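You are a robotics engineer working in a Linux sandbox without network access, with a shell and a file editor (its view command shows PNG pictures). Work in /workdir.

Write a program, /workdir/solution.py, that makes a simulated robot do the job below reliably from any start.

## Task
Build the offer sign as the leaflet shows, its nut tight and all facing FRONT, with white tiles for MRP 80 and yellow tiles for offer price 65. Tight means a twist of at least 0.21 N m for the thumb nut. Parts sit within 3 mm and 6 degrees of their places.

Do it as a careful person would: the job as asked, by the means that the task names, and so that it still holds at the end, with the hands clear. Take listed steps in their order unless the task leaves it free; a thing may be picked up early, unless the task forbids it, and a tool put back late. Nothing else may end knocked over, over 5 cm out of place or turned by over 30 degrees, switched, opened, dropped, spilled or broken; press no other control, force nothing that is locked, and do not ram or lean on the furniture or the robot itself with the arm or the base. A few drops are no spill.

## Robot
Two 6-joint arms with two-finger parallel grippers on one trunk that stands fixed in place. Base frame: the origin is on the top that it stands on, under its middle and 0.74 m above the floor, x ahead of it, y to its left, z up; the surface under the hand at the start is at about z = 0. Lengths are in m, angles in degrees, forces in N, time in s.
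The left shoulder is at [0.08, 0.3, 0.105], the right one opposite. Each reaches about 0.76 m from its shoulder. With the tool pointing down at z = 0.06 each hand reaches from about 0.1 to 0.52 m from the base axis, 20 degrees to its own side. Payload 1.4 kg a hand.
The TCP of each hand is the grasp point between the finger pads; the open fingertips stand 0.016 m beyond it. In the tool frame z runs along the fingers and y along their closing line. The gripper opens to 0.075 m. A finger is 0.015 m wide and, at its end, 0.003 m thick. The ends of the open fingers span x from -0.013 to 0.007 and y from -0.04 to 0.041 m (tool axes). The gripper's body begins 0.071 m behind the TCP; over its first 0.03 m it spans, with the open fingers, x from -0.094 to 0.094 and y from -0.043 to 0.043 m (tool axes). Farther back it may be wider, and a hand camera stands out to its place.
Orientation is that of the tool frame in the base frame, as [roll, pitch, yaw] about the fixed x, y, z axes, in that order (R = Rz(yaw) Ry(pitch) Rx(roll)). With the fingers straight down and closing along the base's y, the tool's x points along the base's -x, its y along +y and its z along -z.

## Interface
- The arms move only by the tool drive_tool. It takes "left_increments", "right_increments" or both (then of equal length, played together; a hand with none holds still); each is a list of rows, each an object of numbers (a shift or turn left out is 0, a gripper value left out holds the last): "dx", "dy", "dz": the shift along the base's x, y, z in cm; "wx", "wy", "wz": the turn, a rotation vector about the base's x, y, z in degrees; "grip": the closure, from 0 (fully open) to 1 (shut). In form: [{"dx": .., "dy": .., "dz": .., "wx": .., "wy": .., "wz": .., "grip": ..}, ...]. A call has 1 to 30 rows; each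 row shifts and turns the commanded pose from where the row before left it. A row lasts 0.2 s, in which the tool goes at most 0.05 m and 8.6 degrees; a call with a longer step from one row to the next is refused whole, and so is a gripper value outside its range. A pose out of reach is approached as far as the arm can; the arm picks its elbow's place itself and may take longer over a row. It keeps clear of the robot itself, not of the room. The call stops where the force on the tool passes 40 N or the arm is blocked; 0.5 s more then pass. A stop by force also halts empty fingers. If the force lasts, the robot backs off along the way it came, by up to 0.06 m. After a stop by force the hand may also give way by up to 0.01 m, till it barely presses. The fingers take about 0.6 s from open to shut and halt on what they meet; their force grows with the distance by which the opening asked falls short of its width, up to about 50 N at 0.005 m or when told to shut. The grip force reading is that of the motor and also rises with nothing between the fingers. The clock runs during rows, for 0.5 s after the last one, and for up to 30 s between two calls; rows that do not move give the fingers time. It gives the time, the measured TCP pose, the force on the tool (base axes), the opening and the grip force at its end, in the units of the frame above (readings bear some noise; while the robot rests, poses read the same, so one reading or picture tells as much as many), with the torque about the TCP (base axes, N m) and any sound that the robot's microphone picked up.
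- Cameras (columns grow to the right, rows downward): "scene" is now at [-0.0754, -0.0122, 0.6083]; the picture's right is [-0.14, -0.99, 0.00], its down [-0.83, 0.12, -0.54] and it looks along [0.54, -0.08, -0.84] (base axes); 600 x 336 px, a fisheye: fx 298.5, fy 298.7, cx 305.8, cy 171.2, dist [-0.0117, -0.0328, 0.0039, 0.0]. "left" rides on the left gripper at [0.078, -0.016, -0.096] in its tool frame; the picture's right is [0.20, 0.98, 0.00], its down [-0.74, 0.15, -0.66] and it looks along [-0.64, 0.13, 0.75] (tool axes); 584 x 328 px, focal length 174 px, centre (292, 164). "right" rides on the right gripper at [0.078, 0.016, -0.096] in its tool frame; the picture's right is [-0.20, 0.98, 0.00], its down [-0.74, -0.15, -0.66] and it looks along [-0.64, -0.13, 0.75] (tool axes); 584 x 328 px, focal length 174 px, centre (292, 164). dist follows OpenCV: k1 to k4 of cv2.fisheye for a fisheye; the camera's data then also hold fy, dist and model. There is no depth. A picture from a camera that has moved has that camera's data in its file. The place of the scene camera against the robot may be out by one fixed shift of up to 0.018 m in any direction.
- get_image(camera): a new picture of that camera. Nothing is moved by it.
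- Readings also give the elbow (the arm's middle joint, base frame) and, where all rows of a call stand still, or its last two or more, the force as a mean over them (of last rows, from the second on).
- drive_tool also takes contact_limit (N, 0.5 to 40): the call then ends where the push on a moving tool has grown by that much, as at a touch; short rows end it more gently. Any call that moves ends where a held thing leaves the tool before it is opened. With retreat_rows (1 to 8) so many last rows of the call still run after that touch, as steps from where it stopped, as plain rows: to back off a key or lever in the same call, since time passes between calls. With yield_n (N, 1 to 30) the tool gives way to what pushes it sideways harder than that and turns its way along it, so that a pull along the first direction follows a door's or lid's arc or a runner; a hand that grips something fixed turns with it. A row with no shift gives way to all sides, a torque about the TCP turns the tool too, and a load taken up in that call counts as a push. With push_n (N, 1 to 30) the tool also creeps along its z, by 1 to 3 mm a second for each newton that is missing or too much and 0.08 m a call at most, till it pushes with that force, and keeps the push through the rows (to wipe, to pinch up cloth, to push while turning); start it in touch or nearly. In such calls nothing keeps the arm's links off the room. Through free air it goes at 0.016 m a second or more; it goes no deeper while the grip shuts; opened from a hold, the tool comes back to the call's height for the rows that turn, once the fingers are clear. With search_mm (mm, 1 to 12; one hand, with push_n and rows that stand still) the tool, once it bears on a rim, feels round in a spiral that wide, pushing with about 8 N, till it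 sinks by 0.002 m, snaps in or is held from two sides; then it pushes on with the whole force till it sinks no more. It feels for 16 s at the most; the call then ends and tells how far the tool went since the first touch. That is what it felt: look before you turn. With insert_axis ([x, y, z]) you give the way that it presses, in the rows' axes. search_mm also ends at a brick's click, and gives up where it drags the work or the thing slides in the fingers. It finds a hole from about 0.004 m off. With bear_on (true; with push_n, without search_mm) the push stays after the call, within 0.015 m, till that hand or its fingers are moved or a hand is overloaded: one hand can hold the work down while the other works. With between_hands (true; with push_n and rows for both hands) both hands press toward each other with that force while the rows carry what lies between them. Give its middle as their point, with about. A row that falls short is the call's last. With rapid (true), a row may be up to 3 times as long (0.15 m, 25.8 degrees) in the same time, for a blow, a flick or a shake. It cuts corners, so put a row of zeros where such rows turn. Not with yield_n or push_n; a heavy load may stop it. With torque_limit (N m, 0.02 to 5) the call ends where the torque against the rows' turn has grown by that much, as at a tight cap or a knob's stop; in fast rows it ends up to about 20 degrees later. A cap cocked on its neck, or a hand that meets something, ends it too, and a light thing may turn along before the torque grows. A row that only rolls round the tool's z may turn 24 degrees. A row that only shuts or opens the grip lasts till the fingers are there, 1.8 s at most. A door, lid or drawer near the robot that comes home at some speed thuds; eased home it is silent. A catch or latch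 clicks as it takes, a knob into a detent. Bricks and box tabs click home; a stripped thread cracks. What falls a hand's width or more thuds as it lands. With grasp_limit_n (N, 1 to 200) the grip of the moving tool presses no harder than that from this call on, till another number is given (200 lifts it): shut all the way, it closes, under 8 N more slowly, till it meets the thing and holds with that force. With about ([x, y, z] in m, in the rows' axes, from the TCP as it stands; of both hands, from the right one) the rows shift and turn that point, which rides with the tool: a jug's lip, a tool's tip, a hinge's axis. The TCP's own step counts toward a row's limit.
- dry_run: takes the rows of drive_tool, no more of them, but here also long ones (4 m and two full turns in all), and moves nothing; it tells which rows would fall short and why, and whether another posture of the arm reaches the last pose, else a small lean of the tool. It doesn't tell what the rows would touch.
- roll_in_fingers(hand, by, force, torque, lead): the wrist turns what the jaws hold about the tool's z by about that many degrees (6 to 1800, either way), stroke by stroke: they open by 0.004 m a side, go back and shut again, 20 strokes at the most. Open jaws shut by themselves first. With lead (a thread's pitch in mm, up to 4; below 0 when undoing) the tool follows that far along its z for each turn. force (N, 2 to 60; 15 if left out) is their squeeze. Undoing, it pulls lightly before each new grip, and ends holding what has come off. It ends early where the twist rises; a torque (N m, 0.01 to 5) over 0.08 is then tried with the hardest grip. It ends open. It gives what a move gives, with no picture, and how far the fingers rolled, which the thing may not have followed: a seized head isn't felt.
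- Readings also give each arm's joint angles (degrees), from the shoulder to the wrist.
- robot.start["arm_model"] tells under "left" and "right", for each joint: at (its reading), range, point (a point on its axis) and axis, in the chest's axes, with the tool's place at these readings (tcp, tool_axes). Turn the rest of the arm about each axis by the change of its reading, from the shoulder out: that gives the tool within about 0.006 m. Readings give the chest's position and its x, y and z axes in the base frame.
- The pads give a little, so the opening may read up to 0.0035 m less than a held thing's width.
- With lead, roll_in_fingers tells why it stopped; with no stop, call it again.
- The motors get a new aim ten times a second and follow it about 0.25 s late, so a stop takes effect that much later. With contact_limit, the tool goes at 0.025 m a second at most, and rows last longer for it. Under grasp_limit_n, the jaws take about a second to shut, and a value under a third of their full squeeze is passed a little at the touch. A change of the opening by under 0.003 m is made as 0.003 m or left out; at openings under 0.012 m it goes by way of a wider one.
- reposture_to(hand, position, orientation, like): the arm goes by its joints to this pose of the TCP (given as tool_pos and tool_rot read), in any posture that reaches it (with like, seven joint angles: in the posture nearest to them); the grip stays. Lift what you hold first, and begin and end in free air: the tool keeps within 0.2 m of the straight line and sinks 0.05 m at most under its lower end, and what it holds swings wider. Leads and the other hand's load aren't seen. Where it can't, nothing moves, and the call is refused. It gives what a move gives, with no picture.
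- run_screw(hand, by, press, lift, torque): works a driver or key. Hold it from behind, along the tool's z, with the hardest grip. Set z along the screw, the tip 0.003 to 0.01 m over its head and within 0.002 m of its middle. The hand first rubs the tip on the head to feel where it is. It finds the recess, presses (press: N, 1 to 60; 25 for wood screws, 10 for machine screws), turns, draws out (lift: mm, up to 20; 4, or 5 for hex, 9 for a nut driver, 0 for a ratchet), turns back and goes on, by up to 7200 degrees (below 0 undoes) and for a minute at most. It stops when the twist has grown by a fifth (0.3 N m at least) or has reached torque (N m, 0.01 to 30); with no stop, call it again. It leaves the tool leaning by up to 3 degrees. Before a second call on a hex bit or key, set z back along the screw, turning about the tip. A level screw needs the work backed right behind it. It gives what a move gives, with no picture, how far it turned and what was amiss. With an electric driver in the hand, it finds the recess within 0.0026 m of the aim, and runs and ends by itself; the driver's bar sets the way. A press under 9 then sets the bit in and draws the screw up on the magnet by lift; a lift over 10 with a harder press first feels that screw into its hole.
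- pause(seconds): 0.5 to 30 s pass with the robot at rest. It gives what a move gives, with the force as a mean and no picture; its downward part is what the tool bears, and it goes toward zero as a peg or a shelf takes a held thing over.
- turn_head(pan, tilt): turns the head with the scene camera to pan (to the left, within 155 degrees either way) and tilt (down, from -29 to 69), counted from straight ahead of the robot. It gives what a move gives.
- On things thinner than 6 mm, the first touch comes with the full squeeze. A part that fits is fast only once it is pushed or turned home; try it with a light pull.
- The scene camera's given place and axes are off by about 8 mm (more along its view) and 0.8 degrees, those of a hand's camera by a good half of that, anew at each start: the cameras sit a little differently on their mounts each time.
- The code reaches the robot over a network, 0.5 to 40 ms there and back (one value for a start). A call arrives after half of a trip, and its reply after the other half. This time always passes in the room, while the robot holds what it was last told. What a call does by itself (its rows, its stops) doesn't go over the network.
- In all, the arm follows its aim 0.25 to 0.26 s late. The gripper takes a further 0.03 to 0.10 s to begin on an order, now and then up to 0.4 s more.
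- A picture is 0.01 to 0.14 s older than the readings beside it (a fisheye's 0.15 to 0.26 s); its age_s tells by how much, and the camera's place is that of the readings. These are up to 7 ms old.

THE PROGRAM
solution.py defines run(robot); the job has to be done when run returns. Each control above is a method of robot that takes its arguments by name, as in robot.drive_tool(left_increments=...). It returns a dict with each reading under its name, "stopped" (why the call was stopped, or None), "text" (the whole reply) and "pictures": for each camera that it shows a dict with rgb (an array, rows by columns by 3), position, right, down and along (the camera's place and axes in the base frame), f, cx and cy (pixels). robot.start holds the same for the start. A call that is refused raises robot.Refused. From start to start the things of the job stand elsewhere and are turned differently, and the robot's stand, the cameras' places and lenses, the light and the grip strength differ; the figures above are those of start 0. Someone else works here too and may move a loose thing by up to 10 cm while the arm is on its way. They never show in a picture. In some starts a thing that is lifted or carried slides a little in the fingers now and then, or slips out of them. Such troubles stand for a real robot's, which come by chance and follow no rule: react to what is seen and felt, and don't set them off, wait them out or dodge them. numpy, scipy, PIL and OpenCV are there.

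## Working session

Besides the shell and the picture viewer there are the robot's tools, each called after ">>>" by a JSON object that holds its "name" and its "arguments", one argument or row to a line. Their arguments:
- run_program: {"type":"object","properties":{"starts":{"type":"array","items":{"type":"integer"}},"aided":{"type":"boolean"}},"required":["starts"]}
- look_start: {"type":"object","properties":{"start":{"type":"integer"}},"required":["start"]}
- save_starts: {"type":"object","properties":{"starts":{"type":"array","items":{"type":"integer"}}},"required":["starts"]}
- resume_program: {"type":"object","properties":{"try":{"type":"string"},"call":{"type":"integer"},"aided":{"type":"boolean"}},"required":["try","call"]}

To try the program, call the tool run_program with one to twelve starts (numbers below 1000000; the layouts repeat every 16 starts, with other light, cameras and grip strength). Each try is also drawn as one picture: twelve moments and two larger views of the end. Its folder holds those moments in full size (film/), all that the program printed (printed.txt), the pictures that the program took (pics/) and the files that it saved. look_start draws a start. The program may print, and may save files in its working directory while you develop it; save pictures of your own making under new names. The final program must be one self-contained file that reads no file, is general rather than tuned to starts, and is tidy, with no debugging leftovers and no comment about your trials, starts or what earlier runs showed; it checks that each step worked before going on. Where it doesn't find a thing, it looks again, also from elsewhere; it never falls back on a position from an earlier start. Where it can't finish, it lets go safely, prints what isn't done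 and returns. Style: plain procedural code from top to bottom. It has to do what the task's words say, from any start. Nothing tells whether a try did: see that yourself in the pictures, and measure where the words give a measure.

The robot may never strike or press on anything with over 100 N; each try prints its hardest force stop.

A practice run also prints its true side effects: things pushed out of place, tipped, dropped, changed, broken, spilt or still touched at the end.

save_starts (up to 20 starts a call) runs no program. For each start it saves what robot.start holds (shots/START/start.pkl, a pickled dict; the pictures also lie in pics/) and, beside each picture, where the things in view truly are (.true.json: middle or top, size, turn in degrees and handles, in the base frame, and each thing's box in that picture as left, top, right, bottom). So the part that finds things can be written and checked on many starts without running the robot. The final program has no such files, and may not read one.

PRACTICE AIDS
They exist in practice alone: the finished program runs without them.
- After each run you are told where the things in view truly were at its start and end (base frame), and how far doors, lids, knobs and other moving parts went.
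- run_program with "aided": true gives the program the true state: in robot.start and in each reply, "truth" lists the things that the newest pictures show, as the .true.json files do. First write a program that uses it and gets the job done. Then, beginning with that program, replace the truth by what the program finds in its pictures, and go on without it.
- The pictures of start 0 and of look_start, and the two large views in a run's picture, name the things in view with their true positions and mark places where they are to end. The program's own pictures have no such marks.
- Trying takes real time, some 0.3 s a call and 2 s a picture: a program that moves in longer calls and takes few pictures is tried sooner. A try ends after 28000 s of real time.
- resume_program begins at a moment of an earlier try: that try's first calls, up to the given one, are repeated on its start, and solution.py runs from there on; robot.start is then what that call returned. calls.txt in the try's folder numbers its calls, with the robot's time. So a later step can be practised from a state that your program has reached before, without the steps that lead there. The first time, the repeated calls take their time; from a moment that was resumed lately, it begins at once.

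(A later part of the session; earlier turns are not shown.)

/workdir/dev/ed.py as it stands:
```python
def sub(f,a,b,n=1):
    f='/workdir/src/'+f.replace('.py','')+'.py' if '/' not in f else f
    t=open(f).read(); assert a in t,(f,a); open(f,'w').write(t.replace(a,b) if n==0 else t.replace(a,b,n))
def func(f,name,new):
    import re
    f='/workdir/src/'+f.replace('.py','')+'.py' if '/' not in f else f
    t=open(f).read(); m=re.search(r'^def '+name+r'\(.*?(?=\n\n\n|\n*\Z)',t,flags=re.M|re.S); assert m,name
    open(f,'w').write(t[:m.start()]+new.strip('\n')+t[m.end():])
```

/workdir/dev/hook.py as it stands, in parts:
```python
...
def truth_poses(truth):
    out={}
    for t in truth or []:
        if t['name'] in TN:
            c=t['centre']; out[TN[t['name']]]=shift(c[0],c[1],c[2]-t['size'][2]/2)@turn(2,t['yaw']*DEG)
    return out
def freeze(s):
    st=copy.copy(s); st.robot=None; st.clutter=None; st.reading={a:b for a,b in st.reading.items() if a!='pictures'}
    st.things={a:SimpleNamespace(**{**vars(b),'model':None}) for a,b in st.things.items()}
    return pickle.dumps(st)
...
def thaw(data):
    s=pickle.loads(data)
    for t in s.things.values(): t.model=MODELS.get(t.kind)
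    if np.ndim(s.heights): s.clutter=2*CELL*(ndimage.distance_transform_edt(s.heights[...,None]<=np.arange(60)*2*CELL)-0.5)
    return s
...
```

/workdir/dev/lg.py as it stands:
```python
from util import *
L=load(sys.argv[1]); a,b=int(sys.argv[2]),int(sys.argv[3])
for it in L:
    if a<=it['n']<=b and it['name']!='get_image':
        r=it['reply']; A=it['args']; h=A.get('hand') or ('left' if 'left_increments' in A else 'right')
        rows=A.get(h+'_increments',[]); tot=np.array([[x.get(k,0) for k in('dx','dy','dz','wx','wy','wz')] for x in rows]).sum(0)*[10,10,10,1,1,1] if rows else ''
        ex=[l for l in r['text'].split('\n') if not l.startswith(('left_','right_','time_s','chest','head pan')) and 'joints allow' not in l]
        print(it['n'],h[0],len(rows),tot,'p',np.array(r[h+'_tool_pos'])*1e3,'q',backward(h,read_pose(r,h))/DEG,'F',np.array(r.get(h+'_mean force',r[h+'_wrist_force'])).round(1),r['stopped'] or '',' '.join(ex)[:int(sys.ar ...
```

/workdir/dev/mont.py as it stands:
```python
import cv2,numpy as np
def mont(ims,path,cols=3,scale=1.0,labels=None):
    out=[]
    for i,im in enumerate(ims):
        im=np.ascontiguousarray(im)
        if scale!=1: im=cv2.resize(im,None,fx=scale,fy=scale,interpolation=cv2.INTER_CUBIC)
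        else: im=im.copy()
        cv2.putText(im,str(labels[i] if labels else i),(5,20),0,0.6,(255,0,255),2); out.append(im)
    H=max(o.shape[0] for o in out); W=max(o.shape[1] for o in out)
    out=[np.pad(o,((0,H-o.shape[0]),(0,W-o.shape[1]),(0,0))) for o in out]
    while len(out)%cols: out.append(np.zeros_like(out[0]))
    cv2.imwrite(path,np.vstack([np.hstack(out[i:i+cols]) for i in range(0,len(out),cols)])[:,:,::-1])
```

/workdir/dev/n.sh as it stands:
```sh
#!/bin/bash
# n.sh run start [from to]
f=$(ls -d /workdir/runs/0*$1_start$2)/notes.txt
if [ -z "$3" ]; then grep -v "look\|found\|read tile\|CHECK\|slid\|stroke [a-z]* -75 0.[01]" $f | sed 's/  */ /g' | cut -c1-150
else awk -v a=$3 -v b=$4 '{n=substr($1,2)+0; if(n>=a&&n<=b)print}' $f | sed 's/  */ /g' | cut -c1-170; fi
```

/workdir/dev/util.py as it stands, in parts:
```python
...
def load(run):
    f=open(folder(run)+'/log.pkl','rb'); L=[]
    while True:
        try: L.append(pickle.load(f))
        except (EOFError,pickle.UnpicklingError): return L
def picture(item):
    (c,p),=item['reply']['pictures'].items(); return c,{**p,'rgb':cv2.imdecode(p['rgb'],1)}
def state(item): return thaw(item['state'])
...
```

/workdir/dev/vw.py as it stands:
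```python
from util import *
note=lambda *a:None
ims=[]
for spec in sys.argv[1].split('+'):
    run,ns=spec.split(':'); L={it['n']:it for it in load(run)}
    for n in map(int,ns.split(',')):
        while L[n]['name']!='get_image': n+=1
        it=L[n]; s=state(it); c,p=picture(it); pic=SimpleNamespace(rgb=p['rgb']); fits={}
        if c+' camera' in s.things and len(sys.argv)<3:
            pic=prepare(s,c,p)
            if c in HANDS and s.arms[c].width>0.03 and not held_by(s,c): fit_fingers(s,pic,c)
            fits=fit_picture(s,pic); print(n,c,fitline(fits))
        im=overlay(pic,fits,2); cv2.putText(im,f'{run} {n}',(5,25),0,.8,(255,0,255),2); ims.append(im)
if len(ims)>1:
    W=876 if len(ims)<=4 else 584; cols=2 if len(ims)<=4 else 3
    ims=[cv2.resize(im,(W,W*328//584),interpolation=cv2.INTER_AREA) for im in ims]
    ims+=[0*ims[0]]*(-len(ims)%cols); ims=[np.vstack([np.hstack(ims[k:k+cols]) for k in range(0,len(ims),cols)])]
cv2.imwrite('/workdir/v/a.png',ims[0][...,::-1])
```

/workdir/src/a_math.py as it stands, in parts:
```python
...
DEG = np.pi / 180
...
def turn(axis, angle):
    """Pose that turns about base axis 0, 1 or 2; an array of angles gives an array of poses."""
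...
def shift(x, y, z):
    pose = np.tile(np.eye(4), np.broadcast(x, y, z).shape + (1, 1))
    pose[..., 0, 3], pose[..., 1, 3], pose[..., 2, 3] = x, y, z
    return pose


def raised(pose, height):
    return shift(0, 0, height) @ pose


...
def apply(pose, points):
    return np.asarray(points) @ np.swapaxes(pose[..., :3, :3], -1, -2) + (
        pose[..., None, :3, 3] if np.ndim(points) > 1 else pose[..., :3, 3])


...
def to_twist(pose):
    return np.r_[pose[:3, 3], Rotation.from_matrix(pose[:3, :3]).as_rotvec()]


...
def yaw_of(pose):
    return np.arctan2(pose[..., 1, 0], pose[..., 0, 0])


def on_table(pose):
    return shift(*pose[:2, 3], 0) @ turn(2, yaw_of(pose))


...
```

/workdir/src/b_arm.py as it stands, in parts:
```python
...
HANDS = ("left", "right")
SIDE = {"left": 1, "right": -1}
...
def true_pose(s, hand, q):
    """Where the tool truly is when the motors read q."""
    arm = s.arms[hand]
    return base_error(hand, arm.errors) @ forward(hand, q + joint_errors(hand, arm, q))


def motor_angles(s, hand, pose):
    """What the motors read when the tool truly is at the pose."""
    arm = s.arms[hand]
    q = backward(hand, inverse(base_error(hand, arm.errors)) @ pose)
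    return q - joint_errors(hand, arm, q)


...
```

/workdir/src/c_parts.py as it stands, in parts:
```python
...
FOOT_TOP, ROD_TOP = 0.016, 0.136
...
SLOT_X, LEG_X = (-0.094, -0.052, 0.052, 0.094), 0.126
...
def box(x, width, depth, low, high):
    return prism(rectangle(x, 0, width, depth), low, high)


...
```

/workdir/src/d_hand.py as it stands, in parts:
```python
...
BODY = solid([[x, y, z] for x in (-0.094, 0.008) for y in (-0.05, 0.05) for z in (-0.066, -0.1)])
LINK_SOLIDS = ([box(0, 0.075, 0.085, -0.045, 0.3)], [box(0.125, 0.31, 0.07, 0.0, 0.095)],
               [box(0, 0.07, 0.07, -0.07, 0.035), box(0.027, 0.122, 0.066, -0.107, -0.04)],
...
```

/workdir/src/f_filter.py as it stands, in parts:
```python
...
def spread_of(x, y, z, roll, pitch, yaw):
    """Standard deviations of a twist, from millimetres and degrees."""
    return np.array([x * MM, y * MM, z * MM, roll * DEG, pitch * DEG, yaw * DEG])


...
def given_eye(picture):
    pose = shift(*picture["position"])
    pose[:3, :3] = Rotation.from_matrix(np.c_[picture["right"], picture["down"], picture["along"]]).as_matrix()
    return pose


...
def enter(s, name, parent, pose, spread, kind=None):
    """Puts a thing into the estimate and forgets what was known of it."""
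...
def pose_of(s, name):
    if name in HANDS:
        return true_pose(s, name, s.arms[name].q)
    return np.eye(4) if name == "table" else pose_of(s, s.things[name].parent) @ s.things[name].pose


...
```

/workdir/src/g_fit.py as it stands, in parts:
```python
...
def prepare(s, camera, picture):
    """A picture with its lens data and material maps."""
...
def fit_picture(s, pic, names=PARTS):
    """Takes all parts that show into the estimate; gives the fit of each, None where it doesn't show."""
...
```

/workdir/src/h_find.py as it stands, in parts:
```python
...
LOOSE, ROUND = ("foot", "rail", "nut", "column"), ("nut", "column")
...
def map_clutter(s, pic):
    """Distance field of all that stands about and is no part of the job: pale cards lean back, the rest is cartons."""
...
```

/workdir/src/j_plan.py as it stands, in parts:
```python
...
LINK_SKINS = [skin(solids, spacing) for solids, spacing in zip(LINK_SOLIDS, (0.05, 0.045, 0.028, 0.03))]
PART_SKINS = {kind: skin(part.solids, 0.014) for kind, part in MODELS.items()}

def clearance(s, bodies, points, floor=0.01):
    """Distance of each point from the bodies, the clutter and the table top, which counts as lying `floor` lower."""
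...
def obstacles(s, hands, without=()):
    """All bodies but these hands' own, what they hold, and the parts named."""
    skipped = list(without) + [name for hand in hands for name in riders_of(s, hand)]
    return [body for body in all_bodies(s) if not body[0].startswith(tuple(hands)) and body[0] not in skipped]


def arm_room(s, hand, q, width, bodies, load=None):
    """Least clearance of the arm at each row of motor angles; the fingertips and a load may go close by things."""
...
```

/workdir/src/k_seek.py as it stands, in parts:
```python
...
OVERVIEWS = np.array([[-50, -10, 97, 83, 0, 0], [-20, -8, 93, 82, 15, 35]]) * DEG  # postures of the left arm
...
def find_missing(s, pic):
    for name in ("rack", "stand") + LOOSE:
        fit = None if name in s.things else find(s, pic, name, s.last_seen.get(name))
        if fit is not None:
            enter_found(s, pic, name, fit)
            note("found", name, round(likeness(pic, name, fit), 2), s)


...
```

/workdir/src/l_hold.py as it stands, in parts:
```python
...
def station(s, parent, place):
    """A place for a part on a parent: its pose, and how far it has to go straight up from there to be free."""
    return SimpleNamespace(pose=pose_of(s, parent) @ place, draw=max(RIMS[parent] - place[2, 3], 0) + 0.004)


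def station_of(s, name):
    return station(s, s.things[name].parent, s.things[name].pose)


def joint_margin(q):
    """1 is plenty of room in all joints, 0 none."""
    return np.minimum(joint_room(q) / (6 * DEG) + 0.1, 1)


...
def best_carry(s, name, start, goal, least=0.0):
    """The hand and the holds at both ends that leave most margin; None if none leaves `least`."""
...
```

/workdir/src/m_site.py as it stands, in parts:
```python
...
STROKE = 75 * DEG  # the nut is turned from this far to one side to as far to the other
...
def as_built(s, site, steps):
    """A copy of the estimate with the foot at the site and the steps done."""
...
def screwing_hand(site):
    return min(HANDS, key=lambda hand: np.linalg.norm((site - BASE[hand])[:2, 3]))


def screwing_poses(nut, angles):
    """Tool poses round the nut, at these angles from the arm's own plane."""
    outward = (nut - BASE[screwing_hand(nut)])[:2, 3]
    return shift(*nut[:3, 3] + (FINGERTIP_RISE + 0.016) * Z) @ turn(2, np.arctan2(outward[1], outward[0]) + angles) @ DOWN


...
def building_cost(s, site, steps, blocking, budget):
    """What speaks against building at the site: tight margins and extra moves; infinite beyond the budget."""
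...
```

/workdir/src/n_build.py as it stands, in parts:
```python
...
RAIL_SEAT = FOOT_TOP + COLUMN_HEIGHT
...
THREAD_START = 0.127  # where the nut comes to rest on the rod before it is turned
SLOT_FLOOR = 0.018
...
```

```bash
cd /workdir/dev; cat > s4.py <<'E'
from util import *
def roused(run):
    L=load(run); it=[i for i in L if i['name']=='get_image'][0]; s=state(it); c,p=picture(it); TP={}
    for i in L[:30]: TP.update(truth_poses(i['reply'].get('truth')))
    enter(s, "scene camera", "table", given_eye(p), spread_of(10, 10, 14, 0.8, 0.8, 0.8)); pic=prepare(s,c,p); find_missing(s,pic); fit_picture(s, pic, ("rack", "stand") + LOOSE); map_clutter(s,pic)
    return s,pic,TP
if __name__=='__main__':
  for run in ('27/6','27/7','27/8'):
    s,pic,TP=roused(run)
    for hand in HANDS:
        for q in [s.arms[hand].q]+[p*np.array([SIDE[hand], 1, 1, 1, SIDE[hand], SIDE[hand]]) for p in OVERVIEWS]:
            cl=s.clutter; a=arm_room(s,hand,q,0.075,obstacles(s,[hand])); s.clutter=None; b=arm_room(s,hand,q,0.075,obstacles(s,[hand])); s.clutter=cl
            print(run,hand,(q/DEG).round(),true_pose(s,hand,q)[:3,3],a,b)
    h=cv2.applyColorMap((np.clip(s.heights/0.28,0,1)*255).astype(np.uint8),cv2.COLORMAP_JET)[::-1,::-1]
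    cv2.imwrite('/workdir/v/h%s.png'%run[-1],np.hstack([pic.rgb.astype(np.uint8)[...,::-1],cv2.resize(h,(564,336),interpolation=cv2.INTER_NEAREST)]))
  cv2.imwrite('/workdir/v/a.png',np.vstack([cv2.imread('/workdir/v/h%d.png'%k) for k in (6,7,8)]))
E
python s4.py
```

```text
27/6 left [ 29. -10.  80.  65.  -2.  -0.] [0.34 0.46 0.31] 0.003487696809773516 0.003487696809773516
27/6 left [-50. -10.  97.  83.   0.   0.] [0.2  0.14 0.19] 0.003647393009759331 0.003647393009759331
27/6 left [-20.  -8.  93.  82.  15.  35.] [0.28 0.2  0.2 ] 0.017771869758630404 0.017771869758630404
27/6 right [-31. -10.  80.  65.   1.  -0.] [ 0.33 -0.47  0.3 ] 0.04 0.04
27/6 right [ 50. -10.  97.  83.  -0.  -0.] [ 0.2  -0.14  0.19] 0.03864284269872762 0.03864284269872762
27/6 right [ 20.  -8.  93.  82. -15. -35.] [ 0.28 -0.2   0.2 ] 0.04 0.04
27/7 left [ 30. -10.  80.  65.   0.   1.] [0.34 0.46 0.3 ] 0.003717040982684522 0.003717040982684522
27/7 left [-50. -10.  97.  83.   0.   0.] [0.2  0.14 0.19] 0.006969779205804827 0.006969779205804827
27/7 left [-20.  -8.  93.  82.  15.  35.] [0.28 0.2  0.2 ] 0.02113886870977949 0.02113886870977949
27/7 right [-30. -10.  80.  65.   0.  -0.] [ 0.34 -0.46  0.3 ] 0.04 0.04
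27/7 right [ 50. -10.  97.  83.  -0.  -0.] [ 0.2  -0.14  0.19] 0.03733574257305398 0.03733574257305398
27/7 right [ 20.  -8.  93.  82. -15. -35.] [ 0.28 -0.2   0.2 ] 0.04 0.04
27/8 left [ 30. -10.  80.  65.  -0.   1.] [0.34 0.46 0.3 ] 0.04 0.04
27/8 left [-50. -10.  97.  83.   0.   0.] [0.2  0.14 0.19] 0.04 0.04
27/8 left [-20.  -8.  93.  82.  15.  35.] [0.28 0.2  0.2 ] 0.04 0.04
27/8 right [-31. -10.  80.  65.   0.  -0.] [ 0.33 -0.46  0.3 ] 0.04 0.04
27/8 right [ 50. -10.  97.  83.  -0.  -0.] [ 0.2  -0.14  0.19] 0.04 0.04
27/8 right [ 20.  -8.  93.  82. -15. -35.] [ 0.28 -0.2   0.2 ] 0.04 0.04
```

View /workdir/v/a.png

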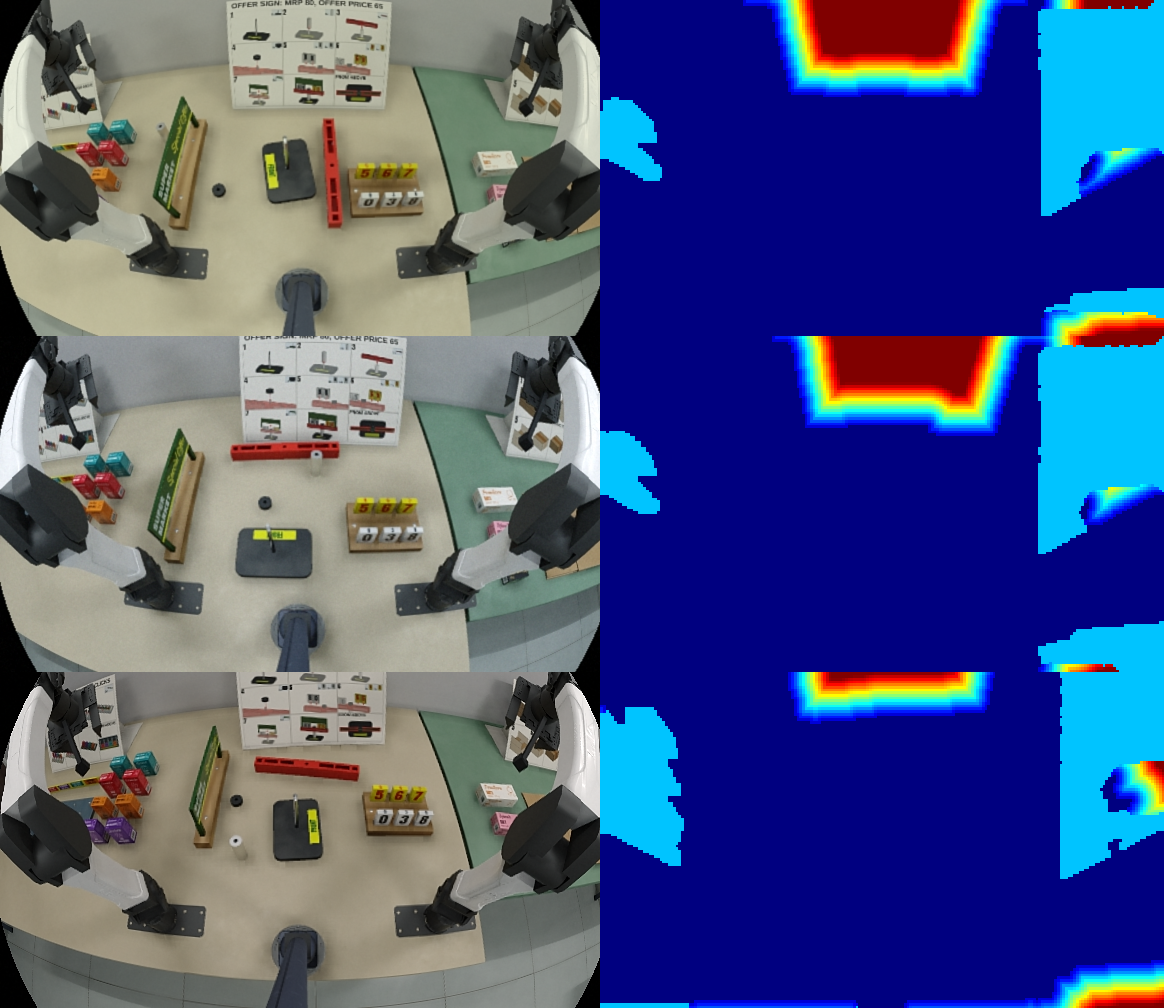

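```bash
cd /workdir/dev; python - <<'E'
from ed import *
sub('d_hand','LINK_SOLIDS = ([box(0, 0.075, 0.085, -0.045, 0.3)]','LINK_SOLIDS = ([box(0, 0.075, 0.085, -0.045, 0.3)]')
sub('j_plan','PART_SKINS =','LINK_SKINS[0] = LINK_SKINS[0][LINK_SKINS[0][:, 2] > 0.05]  # the shoulder itself can\'t give way\nPART_SKINS =')
E
python s4.py | head -9
cat > s5.py <<'E'
from util import *
from s4 import roused
steps=[("column", "foot", shift(0, 0, FOOT_TOP)), ("rail", "foot", shift(0, 0, RAIL_SEAT)),("nut", "foot", shift(0, 0, THREAD_START))]
steps += [(name, "rail", shift(x, 0, SLOT_FLOOR)) for name, x in zip(['tile 2','tile 0','tile 4','tile 3'], SLOT_X)]+[("header", "rail", shift(0, 0, SLOT_FLOOR))]
def layout(k):
    f=f'/workdir/dev/lay{k}.pkl'
    if not os.path.exists(f):
        run=('18/%d' if k<4 else '19/%d')%(k+16)
        s,pic,TP=roused(run)
        for n in LOOSE: 
            if n in TP: enter(s,n,'table',on_table(TP[n]),np.zeros(6))
        off=(TP['header']-pose_of(s,'header'))[:3,3]*[1,1,0]
        for n in ('rack','stand'): s.things[n].pose=shift(*off)@s.things[n].pose
        s.site=None; open(f,'wb').write(freeze(s))
    return thaw(open(f,'rb').read())
def describe(s,site):
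    out=''
    for j,(name,parent,seat) in enumerate(steps):
        t=as_built(s,site,steps[:j]); g=station(t,parent,seat); c=best_carry(t,name,station_of(t,name),g)
        if name in LOOSE and (c is None or c.margin<0.5):
            c=best_carry(t,name,g,g); out+=' *'
        out+=f" {name[:3]}:"+(f"{c.hand[0]}{c.margin:.1f}/{np.degrees(np.arccos(-c.hold[2,2])):.0f}" if c else '-')
    return out
if __name__=='__main__':
  for k in map(int,sys.argv[1].split(',')):
    s=layout(k); t0=time.time(); start=pose_of(s,'foot')
    xy=np.mgrid[0.1:0.4:0.02,-0.3:0.3:0.02].reshape(2,-1)
    sites=shift(xy[0],xy[1],0)@turn(2,yaw_of(start))
    sign, fixed = as_built(s, np.eye(4), steps), obstacles(s, [], list(LOOSE))
    points = np.vstack([apply(pose_of(sign, name), PART_SKINS[name][::3]) for name in ("foot", "rail", "header")])
    rooms = clearance(s, fixed, apply(sites, points), floor=1).min(-1); res=[]
    for site in sites[rooms>0.015]:
        strokes = screwing_poses(raised(site, 0.127), np.array([-STROKE, 0, STROKE]))
        margin = joint_margin(motor_angles(s, screwing_hand(site), strokes)).min()
        if margin>0:
            res.append((building_cost(s,site,steps,['rail','column','nut'],min([r[0] for r in res]+[9]))+(1-margin)**2,margin,site))
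    res.sort(key=lambda r:r[0])
    print(k,(to_twist(start)*U)[[0,1,5]].round(),len(res),f'{time.time()-t0:.0f}s',end=' ')
    if res: c,m,site=res[0]; print((to_twist(site)*U)[[0,1]].round(),round(c,2),round(m,2),describe(s,site),flush=True)
E
(python s5.py 0,1,2,3,4,5,6,7 > /tmp/a1 2>&1 & python s5.py 8,9,10,11,12,13,14,15 > /tmp/a2 2>&1; wait); cat /tmp/a1 /tmp/a2
```

```text
27/6 left [ 29. -10.  80.  65.  -2.  -0.] [0.34 0.46 0.31] 0.04 0.04
27/6 left [-50. -10.  97.  83.   0.   0.] [0.2  0.14 0.19] 0.04 0.04
27/6 left [-20.  -8.  93.  82.  15.  35.] [0.28 0.2  0.2 ] 0.038798040132046935 0.038798040132046935
27/6 right [-31. -10.  80.  65.   1.  -0.] [ 0.33 -0.47  0.3 ] 0.04 0.04
27/6 right [ 50. -10.  97.  83.  -0.  -0.] [ 0.2  -0.14  0.19] 0.04 0.04
27/6 right [ 20.  -8.  93.  82. -15. -35.] [ 0.28 -0.2   0.2 ] 0.04 0.04
27/7 left [ 30. -10.  80.  65.   0.   1.] [0.34 0.46 0.3 ] 0.04 0.04
27/7 left [-50. -10.  97.  83.   0.   0.] [0.2  0.14 0.19] 0.04 0.04
27/7 left [-20.  -8.  93.  82.  15.  35.] [0.28 0.2  0.2 ] 0.038796538939681796 0.038796538939681796
0 [ 274. -118.  -17.] 85 15s [ 280. -100.] 1.56 0.84  col:l1.0/35 rai:r1.0/7 nut:r1.0/7 til:r0.8/14 til:r1.0/21 til:r1.0/14 til:r1.0/14 hea:l1.0/42
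1 [ 305.  -68. -108.] 55 33s [120. -60.] 1.11 1.0  col:r1.0/28 rai:r1.0/7 * nut:r1.0/7 til:r1.0/14 til:r1.0/7 til:r0.9/7 til:r1.0/14 hea:l1.0/28
2 [ 148. -109.  173.] 75 1s [ 100. -120.] inf 0.81  col:r1.0/35 * rai:r0.2/0 nut:r1.0/7 til:r0.9/14 til:r0.7/21 til:- til:- hea:-
3 [ 165. -127. -155.] 84 1s [ 100. -100.] inf 0.98  col:l0.8/28 rai:r1.0/7 nut:l1.0/21 til:r0.1/0 til:r1.0/14 til:- til:- hea:-
4 [ 250. -135.  134.] 84 1s [100.  80.] inf 1.0  col:l1.0/35 rai:r1.0/14 nut:l1.0/7 til:r1.0/14 til:r1.0/21 til:r1.0/28 til:- hea:-
5 [349. -65. 176.] 82 0s [ 100. -120.] inf 0.81  col:r1.0/35 * rai:r0.3/0 nut:r1.0/7 til:r1.0/14 til:r0.7/35 til:- til:- hea:-
6 [ 286.   32. -171.] 72 1s [100. 120.] inf 0.79  col:l1.0/35 * rai:l0.2/0 * nut:l1.0/7 til:r0.1/21 til:r0.0/42 til:- til:- hea:-
7 [166.  52.  90.] 66 0s [140.   0.] inf 0.67  col:r1.0/21 rai:l1.0/7 nut:l1.0/7 til:r1.0/7 til:- til:r0.4/7 til:- hea:-
8 [283.   6.   3.] 85 2s [ 100. -120.] inf 0.81  col:l1.0/35 rai:r0.5/14 nut:l0.8/21 til:- til:- til:r1.0/21 til:r1.0/7 hea:-
9 [420. -21. 177.] 102 1s [ 100. -120.] inf 0.81  col:r1.0/35 * rai:r0.3/0 nut:r1.0/7 til:r0.6/7 til:r1.0/28 til:- til:- hea:-
10 [ 254. -202.  -12.] 111 27s [ 300. -160.] 1.34 1.0  col:r0.6/21 rai:r1.0/7 nut:r1.0/7 til:r1.0/14 til:r1.0/14 til:r1.0/14 til:r1.0/14 hea:r1.0/35
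11 [ 320. -145.   82.] 79 29s [ 160. -100.] 1.18 1.0  col:r0.8/28 rai:r1.0/7 nut:r0.9/21 til:r1.0/21 til:r1.0/14 til:r1.0/7 til:r1.0/7 hea:r1.0/28
12 [210.  82. 142.] 73 0s [100.  80.] inf 1.0  col:r1.0/35 rai:r1.0/14 nut:l1.0/7 til:r1.0/21 til:r0.1/7 til:r1.0/28 til:- hea:-
13 [210.   8. -59.] 76 25s [140.  40.] 1.31 1.0  col:l1.0/35 rai:r1.0/14 nut:l1.0/7 til:r1.0/21 til:l1.0/21 til:r1.0/14 til:r1.0/7 hea:l1.0/21
14 [ 342. -166.   14.] 85 2s [ 120. -100.] inf 1.0  col:r1.0/35 * rai:r1.0/7 nut:r1.0/7 til:- til:- til:r1.0/14 til:r1.0/7 hea:-
15 [ 279. -180.  -78.] 92 12s [ 300. -160.] 2.32 1.0  col:r1.0/35 rai:r1.0/7 nut:r1.0/7 til:r1.0/14 til:r1.0/28 til:r0.6/14 til:r0.5/0 hea:l1.0/42
```

```bash
cd /workdir; for k in 4 8 11; do echo == $k; dev/n.sh 27 $k | grep -B4 -A2 "SETBACK" | grep -v "site\|SLIDE\|foot foot\|moved foot\|stays short\|^--" | tail -24; done
```

```text
== 4
#833 861s lined nut [ 0.3 -0.1 -0.8 0.6 -0.6 -1.2] err [ 4.8 -5.2 0.2 0. ]
#834 862s dip right [-0.2 -0.2 -6.8 1.6 -1.8 -1.3] F=[-1.4 -3. -1.4] T=[0.05, 0.01, -0.04] w=30.4
#836 864s lower right -12 [ 0.5 -0.6 -8.1 -0. -0.1 -0.4] F=[1.6 5.2 7.9] T=[-0.32, -0.02, -0.1] w=30.4
#841 868s placed nut [ 0. -0. 0.6 0. 0. -0. ] err [ 5.4 -5.5 0.6 0. ]
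#842 869s SETBACK the right arm finds no clear way
#842 869s SETBACK the right arm finds no clear way
#842 869s SETBACK the right arm finds no clear way
#842 869s SETBACK the right arm finds no clear way
#842 869s SETBACK the right arm finds no clear way
== 8
#52 81s SETBACK something has been moved
#670 749s lower right -19 [ 0.1 0.4 -16.1 0.5 0. 0.1] F=[4.2 4.4 4.3] T=[-0.15, 0.01, -0.02] w=10.9
#675 752s placed tile 3 [-0. 0. 0.1 -0.5 -0. -0.3] err [-2.3 4.6 -0. 0. ]
#678 755s PICK header left 1 [ 0. 0. 108. 0. -21. 0.]
#688 761s lifted left F=[-6.8 1. -5.4] T=[0.02, -0.11, 0.01] w=7.4
#688 763s SETBACK the left arm finds no clear way
#688 764s SETBACK the left arm finds no clear way
#711 791s lined header [ 0.7 1.8 -0.5 0.6 0.1 0.1] err [-2.4 4.9 0.5 0.4]
#724 799s lined header [-0.8 1.7 -0.8 0.8 0.2 -0. ] err [-2.7 5.6 0.1 0.2]
== 11
#175 194s lower right -12 [-0.1 -0.4 -8.3 0.5 0.3 0.8] F=[3.1 4.4 5.7] T=[-0.16, 0.43, -0.03] w=30.2
#180 198s placed nut [-0. 0. 0.7 -0.1 -0. -0. ] err [-0. 1.7 0.8 0. ]
#291 340s stroke right -25 0.35 F=[5.4 3.6 2.7] T=[0.16, -0.17, 0.35] w=30.2 5.73 -4.21
#299 345s stroke right 24 0.56 F=[-3.8 -1.8 0.8] T=[-0.1, 0.18, 0.56] w=30.0 6.01 -4.68
#302 348s SETBACK the right arm stopped: out of reach
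#321 358s SETBACK the right arm stopped: stopped in row 6 (right hand): the held thing left the tool; the commanded pose is now the measured one
#333 367s stroke right 25 0.33 F=[-5.4 -2.7 -4.3] T=[0.05, 0.13, 0.33] w=30.5 7.38 -0.293
#340 371s stroke right 36 0.53 F=[-6.1 -3. -6. ] T=[0.11, -0.29, 0.53] w=30.7 5.11 -0.437
```

```bash
cd /workdir; dev/n.sh 27 10 40 200 | head -40; echo; dev/n.sh 27 15 66 110
```

```text
#42 78s look right foot:1.00 rail:1.00 rack:0.96 stan:0.98 head:0.75 nut:1.00 t0:0.93 t3:0.96 t4:0.86 t5:1.00
#42 78s foot foot err [ 1. -1.4 0. -0. ] [ 2.8 1.3 -0. 0. 0. -13.7]
#44 80s look scene foot:0.85 rail:0.99 rack:0.96 stan:0.90 nut:1.00 colu:1.00
#44 81s site 0 [ 249. -177.4 0. 0. -0. 3. ] 0.0605 1.46 []
#44 82s PICK column right 0.803 [ 0. 0. 45. 16.5 16.5 -88.9]
#46 85s look right foot:0.91 rail:1.00 rack:0.93 colu:1.00 t0:0.64 t1:0.75 t2:0.83 t3:0.78 t4:0.96 t5:1.00
#48 86s look right rack:0.81 colu:1.00 t0:0.71 t1:0.60 t2:0.55 t4:1.00 t5:1.00
#52 89s lifted right F=[-1.1 0. -4.7] T=[-0.07, -0.09, 0.06] w=25.2
#53 93s SETBACK the right arm stopped: the column slipped out
#56 95s look scene foot:0.85 rail:0.98 rack:0.96 stan:0.78 nut:1.00
#58 98s look right foot:0.36! rail:1.00 rack:0.04! t0:1.00 t1:0.88 t2:0.80 t3:0.94 t4:0.75 t5:0.85
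#61 101s look right rail:1.00 rack:0.84 t0:0.96 t1:0.91 t2:0.50 t3:0.96 t4:0.81 t5:1.00
#64 104s look right foot:0.97 rail:1.00 rack:0.93 stan:0.93 head:0.90 nut:1.00 t0:0.75 t1:0.48 t3:0.82 t4:0.71 t5:1.00
#67 108s look right rail:0.74 rack:0.00! t0:0.39! t1:0.32! t2:0.23! t3:0.81 t4:0.75 t5:1.00
#70 112s look right foot:0.90 rail:0.79 rack:0.98 stan:0.96 head:0.72 nut:1.00 t0:1.00 t1:0.86 t2:0.75 t3:0.92 t4:0.94 t5:1.00
#73 116s look right foot:0.68 rail:0.89 rack:0.91 t0:0.62 t3:1.00
#76 120s look right foot:0.79 stan:0.80 head:0.80 nut:1.00
#79 123s look right foot:0.63 head:0.52 nut:1.00
#82 129s look right rail:0.95 stan:0.80 head:0.67
#85 132s look left stan:0.87 head:0.82
#88 135s look left foot:0.86 rail:0.99 rack:0.93 stan:0.97 head:0.75 nut:1.00 t0:0.75 t1:0.37! t2:0.79 t4:0.14! t5:0.56
#91 138s look left stan:0.84 head:0.52
#94 141s look left 
#97 144s look left 
#100 148s look left stan:0.84 head:0.90
#100 148s SETBACK the column is nowhere to be seen
#103 150s look scene foot:0.87 rail:0.99 rack:0.96 stan:0.84 nut:1.00
#105 153s look right rail:0.98 rack:0.12! t0:1.00 t1:0.75 t2:0.71 t3:1.00 t4:0.79
#108 157s look right rack:0.76 t2:0.62
#111 163s look right foot:0.98 rail:1.00 rack:0.86 stan:0.96 head:0.91 nut:0.85 t0:0.57 t1:0.47 t3:0.82 t4:0.65 t5:0.65
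#114 166s look right rail:0.89 rack:0.03! t0:0.18! t1:0.32! t2:0.05! t3:0.86 t4:0.71 t5:1.00
#117 170s look right foot:1.00 rail:0.88 rack:1.00 stan:0.85 head:0.70 nut:1.00
#120 173s look right foot:1.00 rail:0.77 rack:0.85 t0:0.64 t1:0.55 t2:0.47 t3:0.79 t4:0.68
#123 177s look right foot:0.91 rail:1.00 stan:0.51 head:0.80 nut:0.98
#126 180s look right foot:0.74 rack:1.00 stan:0.88 head:0.57 nut:1.00
#129 186s look left foot:0.92 rail:1.00 rack:1.00 stan:0.88 head:0.66
#132 190s look left foot:1.00 rail:0.99 rack:0.92 stan:0.95 head:0.61 t3:0.67 t4:0.52
#135 193s look left foot:0.96 rack:1.00 stan:1.00 head:0.80 nut:1.00
#138 196s look left stan:0.90 head:0.90
#141 199s look left 

#68 101s look right foot:1.00 rail:1.00 rack:1.00 stan:0.76 head:0.98 nut:1.00 colu:0.76
#68 101s foot foot err [11.5 3. 0. -0.1] [ 1.8 -2. 0. 0. -0. -6.8]
#70 104s look scene foot:0.91 rail:0.97 rack:0.98 stan:0.66 nut:1.00 colu:1.00
#70 105s site 0 [ 246.5 -105. 0. -0. -0. -51.1] 0 2.39 []
#70 108s PICK column right 1 [ 0. 0. 58. 20.6 -30.8 65.3]
#72 112s look right rail:1.00 stan:0.88 head:0.99 nut:0.96 colu:1.00
#74 113s look right foot:1.00 rail:1.00 stan:0.94 head:0.96 nut:0.86 colu:0.00!
#75 114s look scene foot:0.93 rack:1.00 stan:0.70
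#76 115s look right foot:1.00 rail:0.99 stan:0.96 head:0.96 nut:0.87 colu:0.00!
#77 116s look scene foot:0.89 rack:1.00 stan:0.70
#77 116s SETBACK the column doesn't show where it was
#79 119s look scene foot:0.92 rail:0.97 rack:0.98 stan:0.68 nut:1.00
#79 120s found column 0.95 err [12.3 2.9 -0. -0. ]
#79 122s PICK column right 1 [ 0. 0. 58. 20.6 -30.8 65.3]
#81 125s look right rail:1.00 stan:0.89 head:0.98 nut:0.99 colu:1.00
#83 127s look right foot:1.00 rail:0.99 stan:0.94 head:0.94 nut:0.88 colu:0.00!
#84 127s look scene foot:0.96 rack:1.00 stan:0.63
#85 128s look right foot:1.00 rail:0.99 stan:0.96 head:0.94 nut:0.88 colu:0.00!
#86 129s look scene foot:0.92 rack:1.00 stan:0.75
#86 129s SETBACK the column doesn't show where it was
#88 131s look scene foot:0.90 rail:0.98 rack:0.98 stan:0.72 nut:1.00
#88 131s found column 1 err [11.9 2.9 -0. -0. ]
#88 132s PICK column right 1 [ 0. 0. 58. 20.6 -30.8 65.3]
#90 134s look right rail:1.00 stan:0.92 head:0.99 nut:0.99 colu:1.00
#92 136s look right foot:1.00 rail:0.99 stan:0.94 head:0.95 nut:0.89 colu:0.00!
#93 137s look scene foot:0.91 rack:1.00 stan:0.75
#94 137s look right foot:1.00 rail:0.99 stan:0.92 head:0.95 nut:0.88 colu:0.09!
#95 138s look scene foot:0.96 rack:1.00 stan:0.71
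#95 138s SETBACK the column doesn't show where it was
#97 140s look scene foot:0.91 rail:0.97 rack:0.98 stan:0.64 nut:1.00
#97 141s found column 1 err [12.3 3.1 -0. -0. ]
#97 143s PICK column right 1 [ 0. 0. 58. 20.6 -30.8 65.3]
#99 145s look right rail:1.00 stan:0.89 head:0.98 nut:1.00 colu:1.00
#101 147s look right foot:1.00 rail:0.99 stan:0.94 head:0.95 nut:0.87 colu:0.00!
#102 147s look scene foot:0.93 rack:1.00 stan:0.79
#103 148s look right foot:1.00 rail:0.99 stan:0.92 head:0.94 nut:0.87 colu:0.09!
#104 149s look scene foot:0.93 rack:1.00 stan:0.74
#104 149s SETBACK the column doesn't show where it was
#106 151s look scene foot:0.92 rail:0.97 rack:0.98 stan:0.66 nut:1.00
#106 152s found column 1 err [12.5 2.9 -0. -0. ]
#106 152s PICK column right 1 [ 0. 0. 58. 20.6 -30.8 65.3]
#108 154s look right rail:1.00 stan:0.92 head:0.99 nut:0.95 colu:1.00
#110 155s look right foot:0.82 rail:0.99 stan:0.92 head:0.95 nut:0.92 colu:0.09!
```

```bash
cd /workdir/dev; python vw.py 27/15:72,74+27/10:48,56; python lg.py 27/10 50 54 900; python lg.py 27/11 300 303 700; python lg.py 27/11 318 322 700
```

```text
72 right rail:1.00 stan:0.88 head:0.99 nut:0.96 colu:1.00
74 right foot:1.00 rail:1.00 stan:0.94 head:0.96 nut:0.86 colu:0.00!
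48 right rack:0.81 colu:1.00 t0:0.71 t1:0.60 t2:0.55 t4:1.00 t5:1.00
56 scene foot:0.85 rail:0.98 rack:0.96 stan:0.78 head:0.53 nut:1.00 t0:0.89 t1:0.62 t2:0.68 t3:0.79 t4:0.58 t5:1.00
50 r 3 [ 0.06 -0.5   0.81  0.05  1.41  0.26] p [ 170.  -326.5   49. ] q [-49.99 -10.09 140.16  70.11 -13.04  43.86] F [-2.  -0.2  1.5]  
51 r 1 [0 0 0 0 0 0] p [ 170.1 -326.1   49. ] q [-49.98  -9.93 140.16  70.15 -13.14  43.9 ] F [-2.4  0.6  1.7]  
52 r 6 [ 1.77 -1.34 29.07 -0.87 -0.49 -0.42] p [ 171.1 -326.1   71.4] q [-49.63 -12.35 136.37  76.09 -13.16  44.21] F [-1.1  0.  -4.7]  
53 r 30 [ 70.63  10.76 119.68 -49.84 -20.01 126.16] p [ 241.1 -337.1  196.8] q [ -6.46 -24.37 106.78  78.17   5.65  -0.15] F [-0.4 -1.1 -1. ] stopped in row 22 (right hand): the held thing left the tool; the commanded pose is now the measured one heard: thud stopped in row 22 (right hand): the held thing left the tool; the commanded pose is now the measured one
54 r 1 [0 0 0 0 0 0] p [ 241.  -337.5  196.8] q [ -6.58 -24.36 106.78  78.18   5.71   0.02] F [-0.3  0.6 -0.6]  
300 r 4 [ 0.56  0.84 11.24  0.44 -1.42  5.39] p [ 284.1 -163.6  141.8] q [ 33.64   7.69  92.61  80.77  -2.26 -22.98] F [-6.1 -5.1 -7.3]  
301 r 1 [0 0 0 0 0 0] p [ 284.3 -163.3  144.8] q [ 33.66   7.72  91.87  81.38  -2.3  -23.06] F [-4.6 -3.9 -4.6]  
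302 r 7 [-1.06 -0.7  44.88  1.83 -2.79 -0.  ] p [ 283.7 -164.   170.3] q [ 33.6    7.95  85.71  87.    -2.33 -23.12] F [-1.6 -2.1 -3.6]  right hand out of reach, approached as far as the arm can: row 4 (row 4: joint 4 at its end (1 is at the shoulder); short by 0.009 m and 1.0 degrees)
303 r 9 [ 0.74 -0.57  8.41  2.94 -3.33 47.12] p [ 290.3 -163.2  183.5] q [ 37.29   1.89  88.7   87.08  -3.23 -65.72] F [4.9 1.9 3. ]  
318 r 4 [-3.87  0.96  1.05  0.59 -1.09  1.28] p [ 283.  -165.2  139.3] q [ 37.81   2.44  98.52  80.37  -3.28 -64.78] F [3.8 1.6 2.4]  
319 r 1 [0 0 0 0 0 0] p [ 283.8 -164.7  139.7] q [ 37.9    2.36  98.5   80.21  -3.15 -65.08] F [4.4 2.3 2.3]  
320 r 11 [  4.35   3.53   5.08  -2.43   0.4  -51.58] p [ 292.  -154.9  141.1] q [ 33.77   7.99  92.04  78.4   -2.14 -19.33] F [-4.6 -2.1 -5.6]  
321 r 11 [ -7.77   0.13  -0.34  -1.84   2.36 -50.3 ] p [ 304.9 -154.3  143.9] q [29.58  8.84 90.21 76.99 -0.38  6.17] F [-1.4 -0.3 -0.5] stopped in row 6 (right hand): the held thing left the tool; the commanded pose is now the measured one stopped in row 6 (right hand): the held thing left the tool; the commanded pose is now the measured one
322 r 1 [0 0 0 0 0 0] p [ 305.3 -154.3  143.8] q [29.49  8.9  90.15 76.97 -0.48  6.08] F [ 0.3  0.2 -0. ]  
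```

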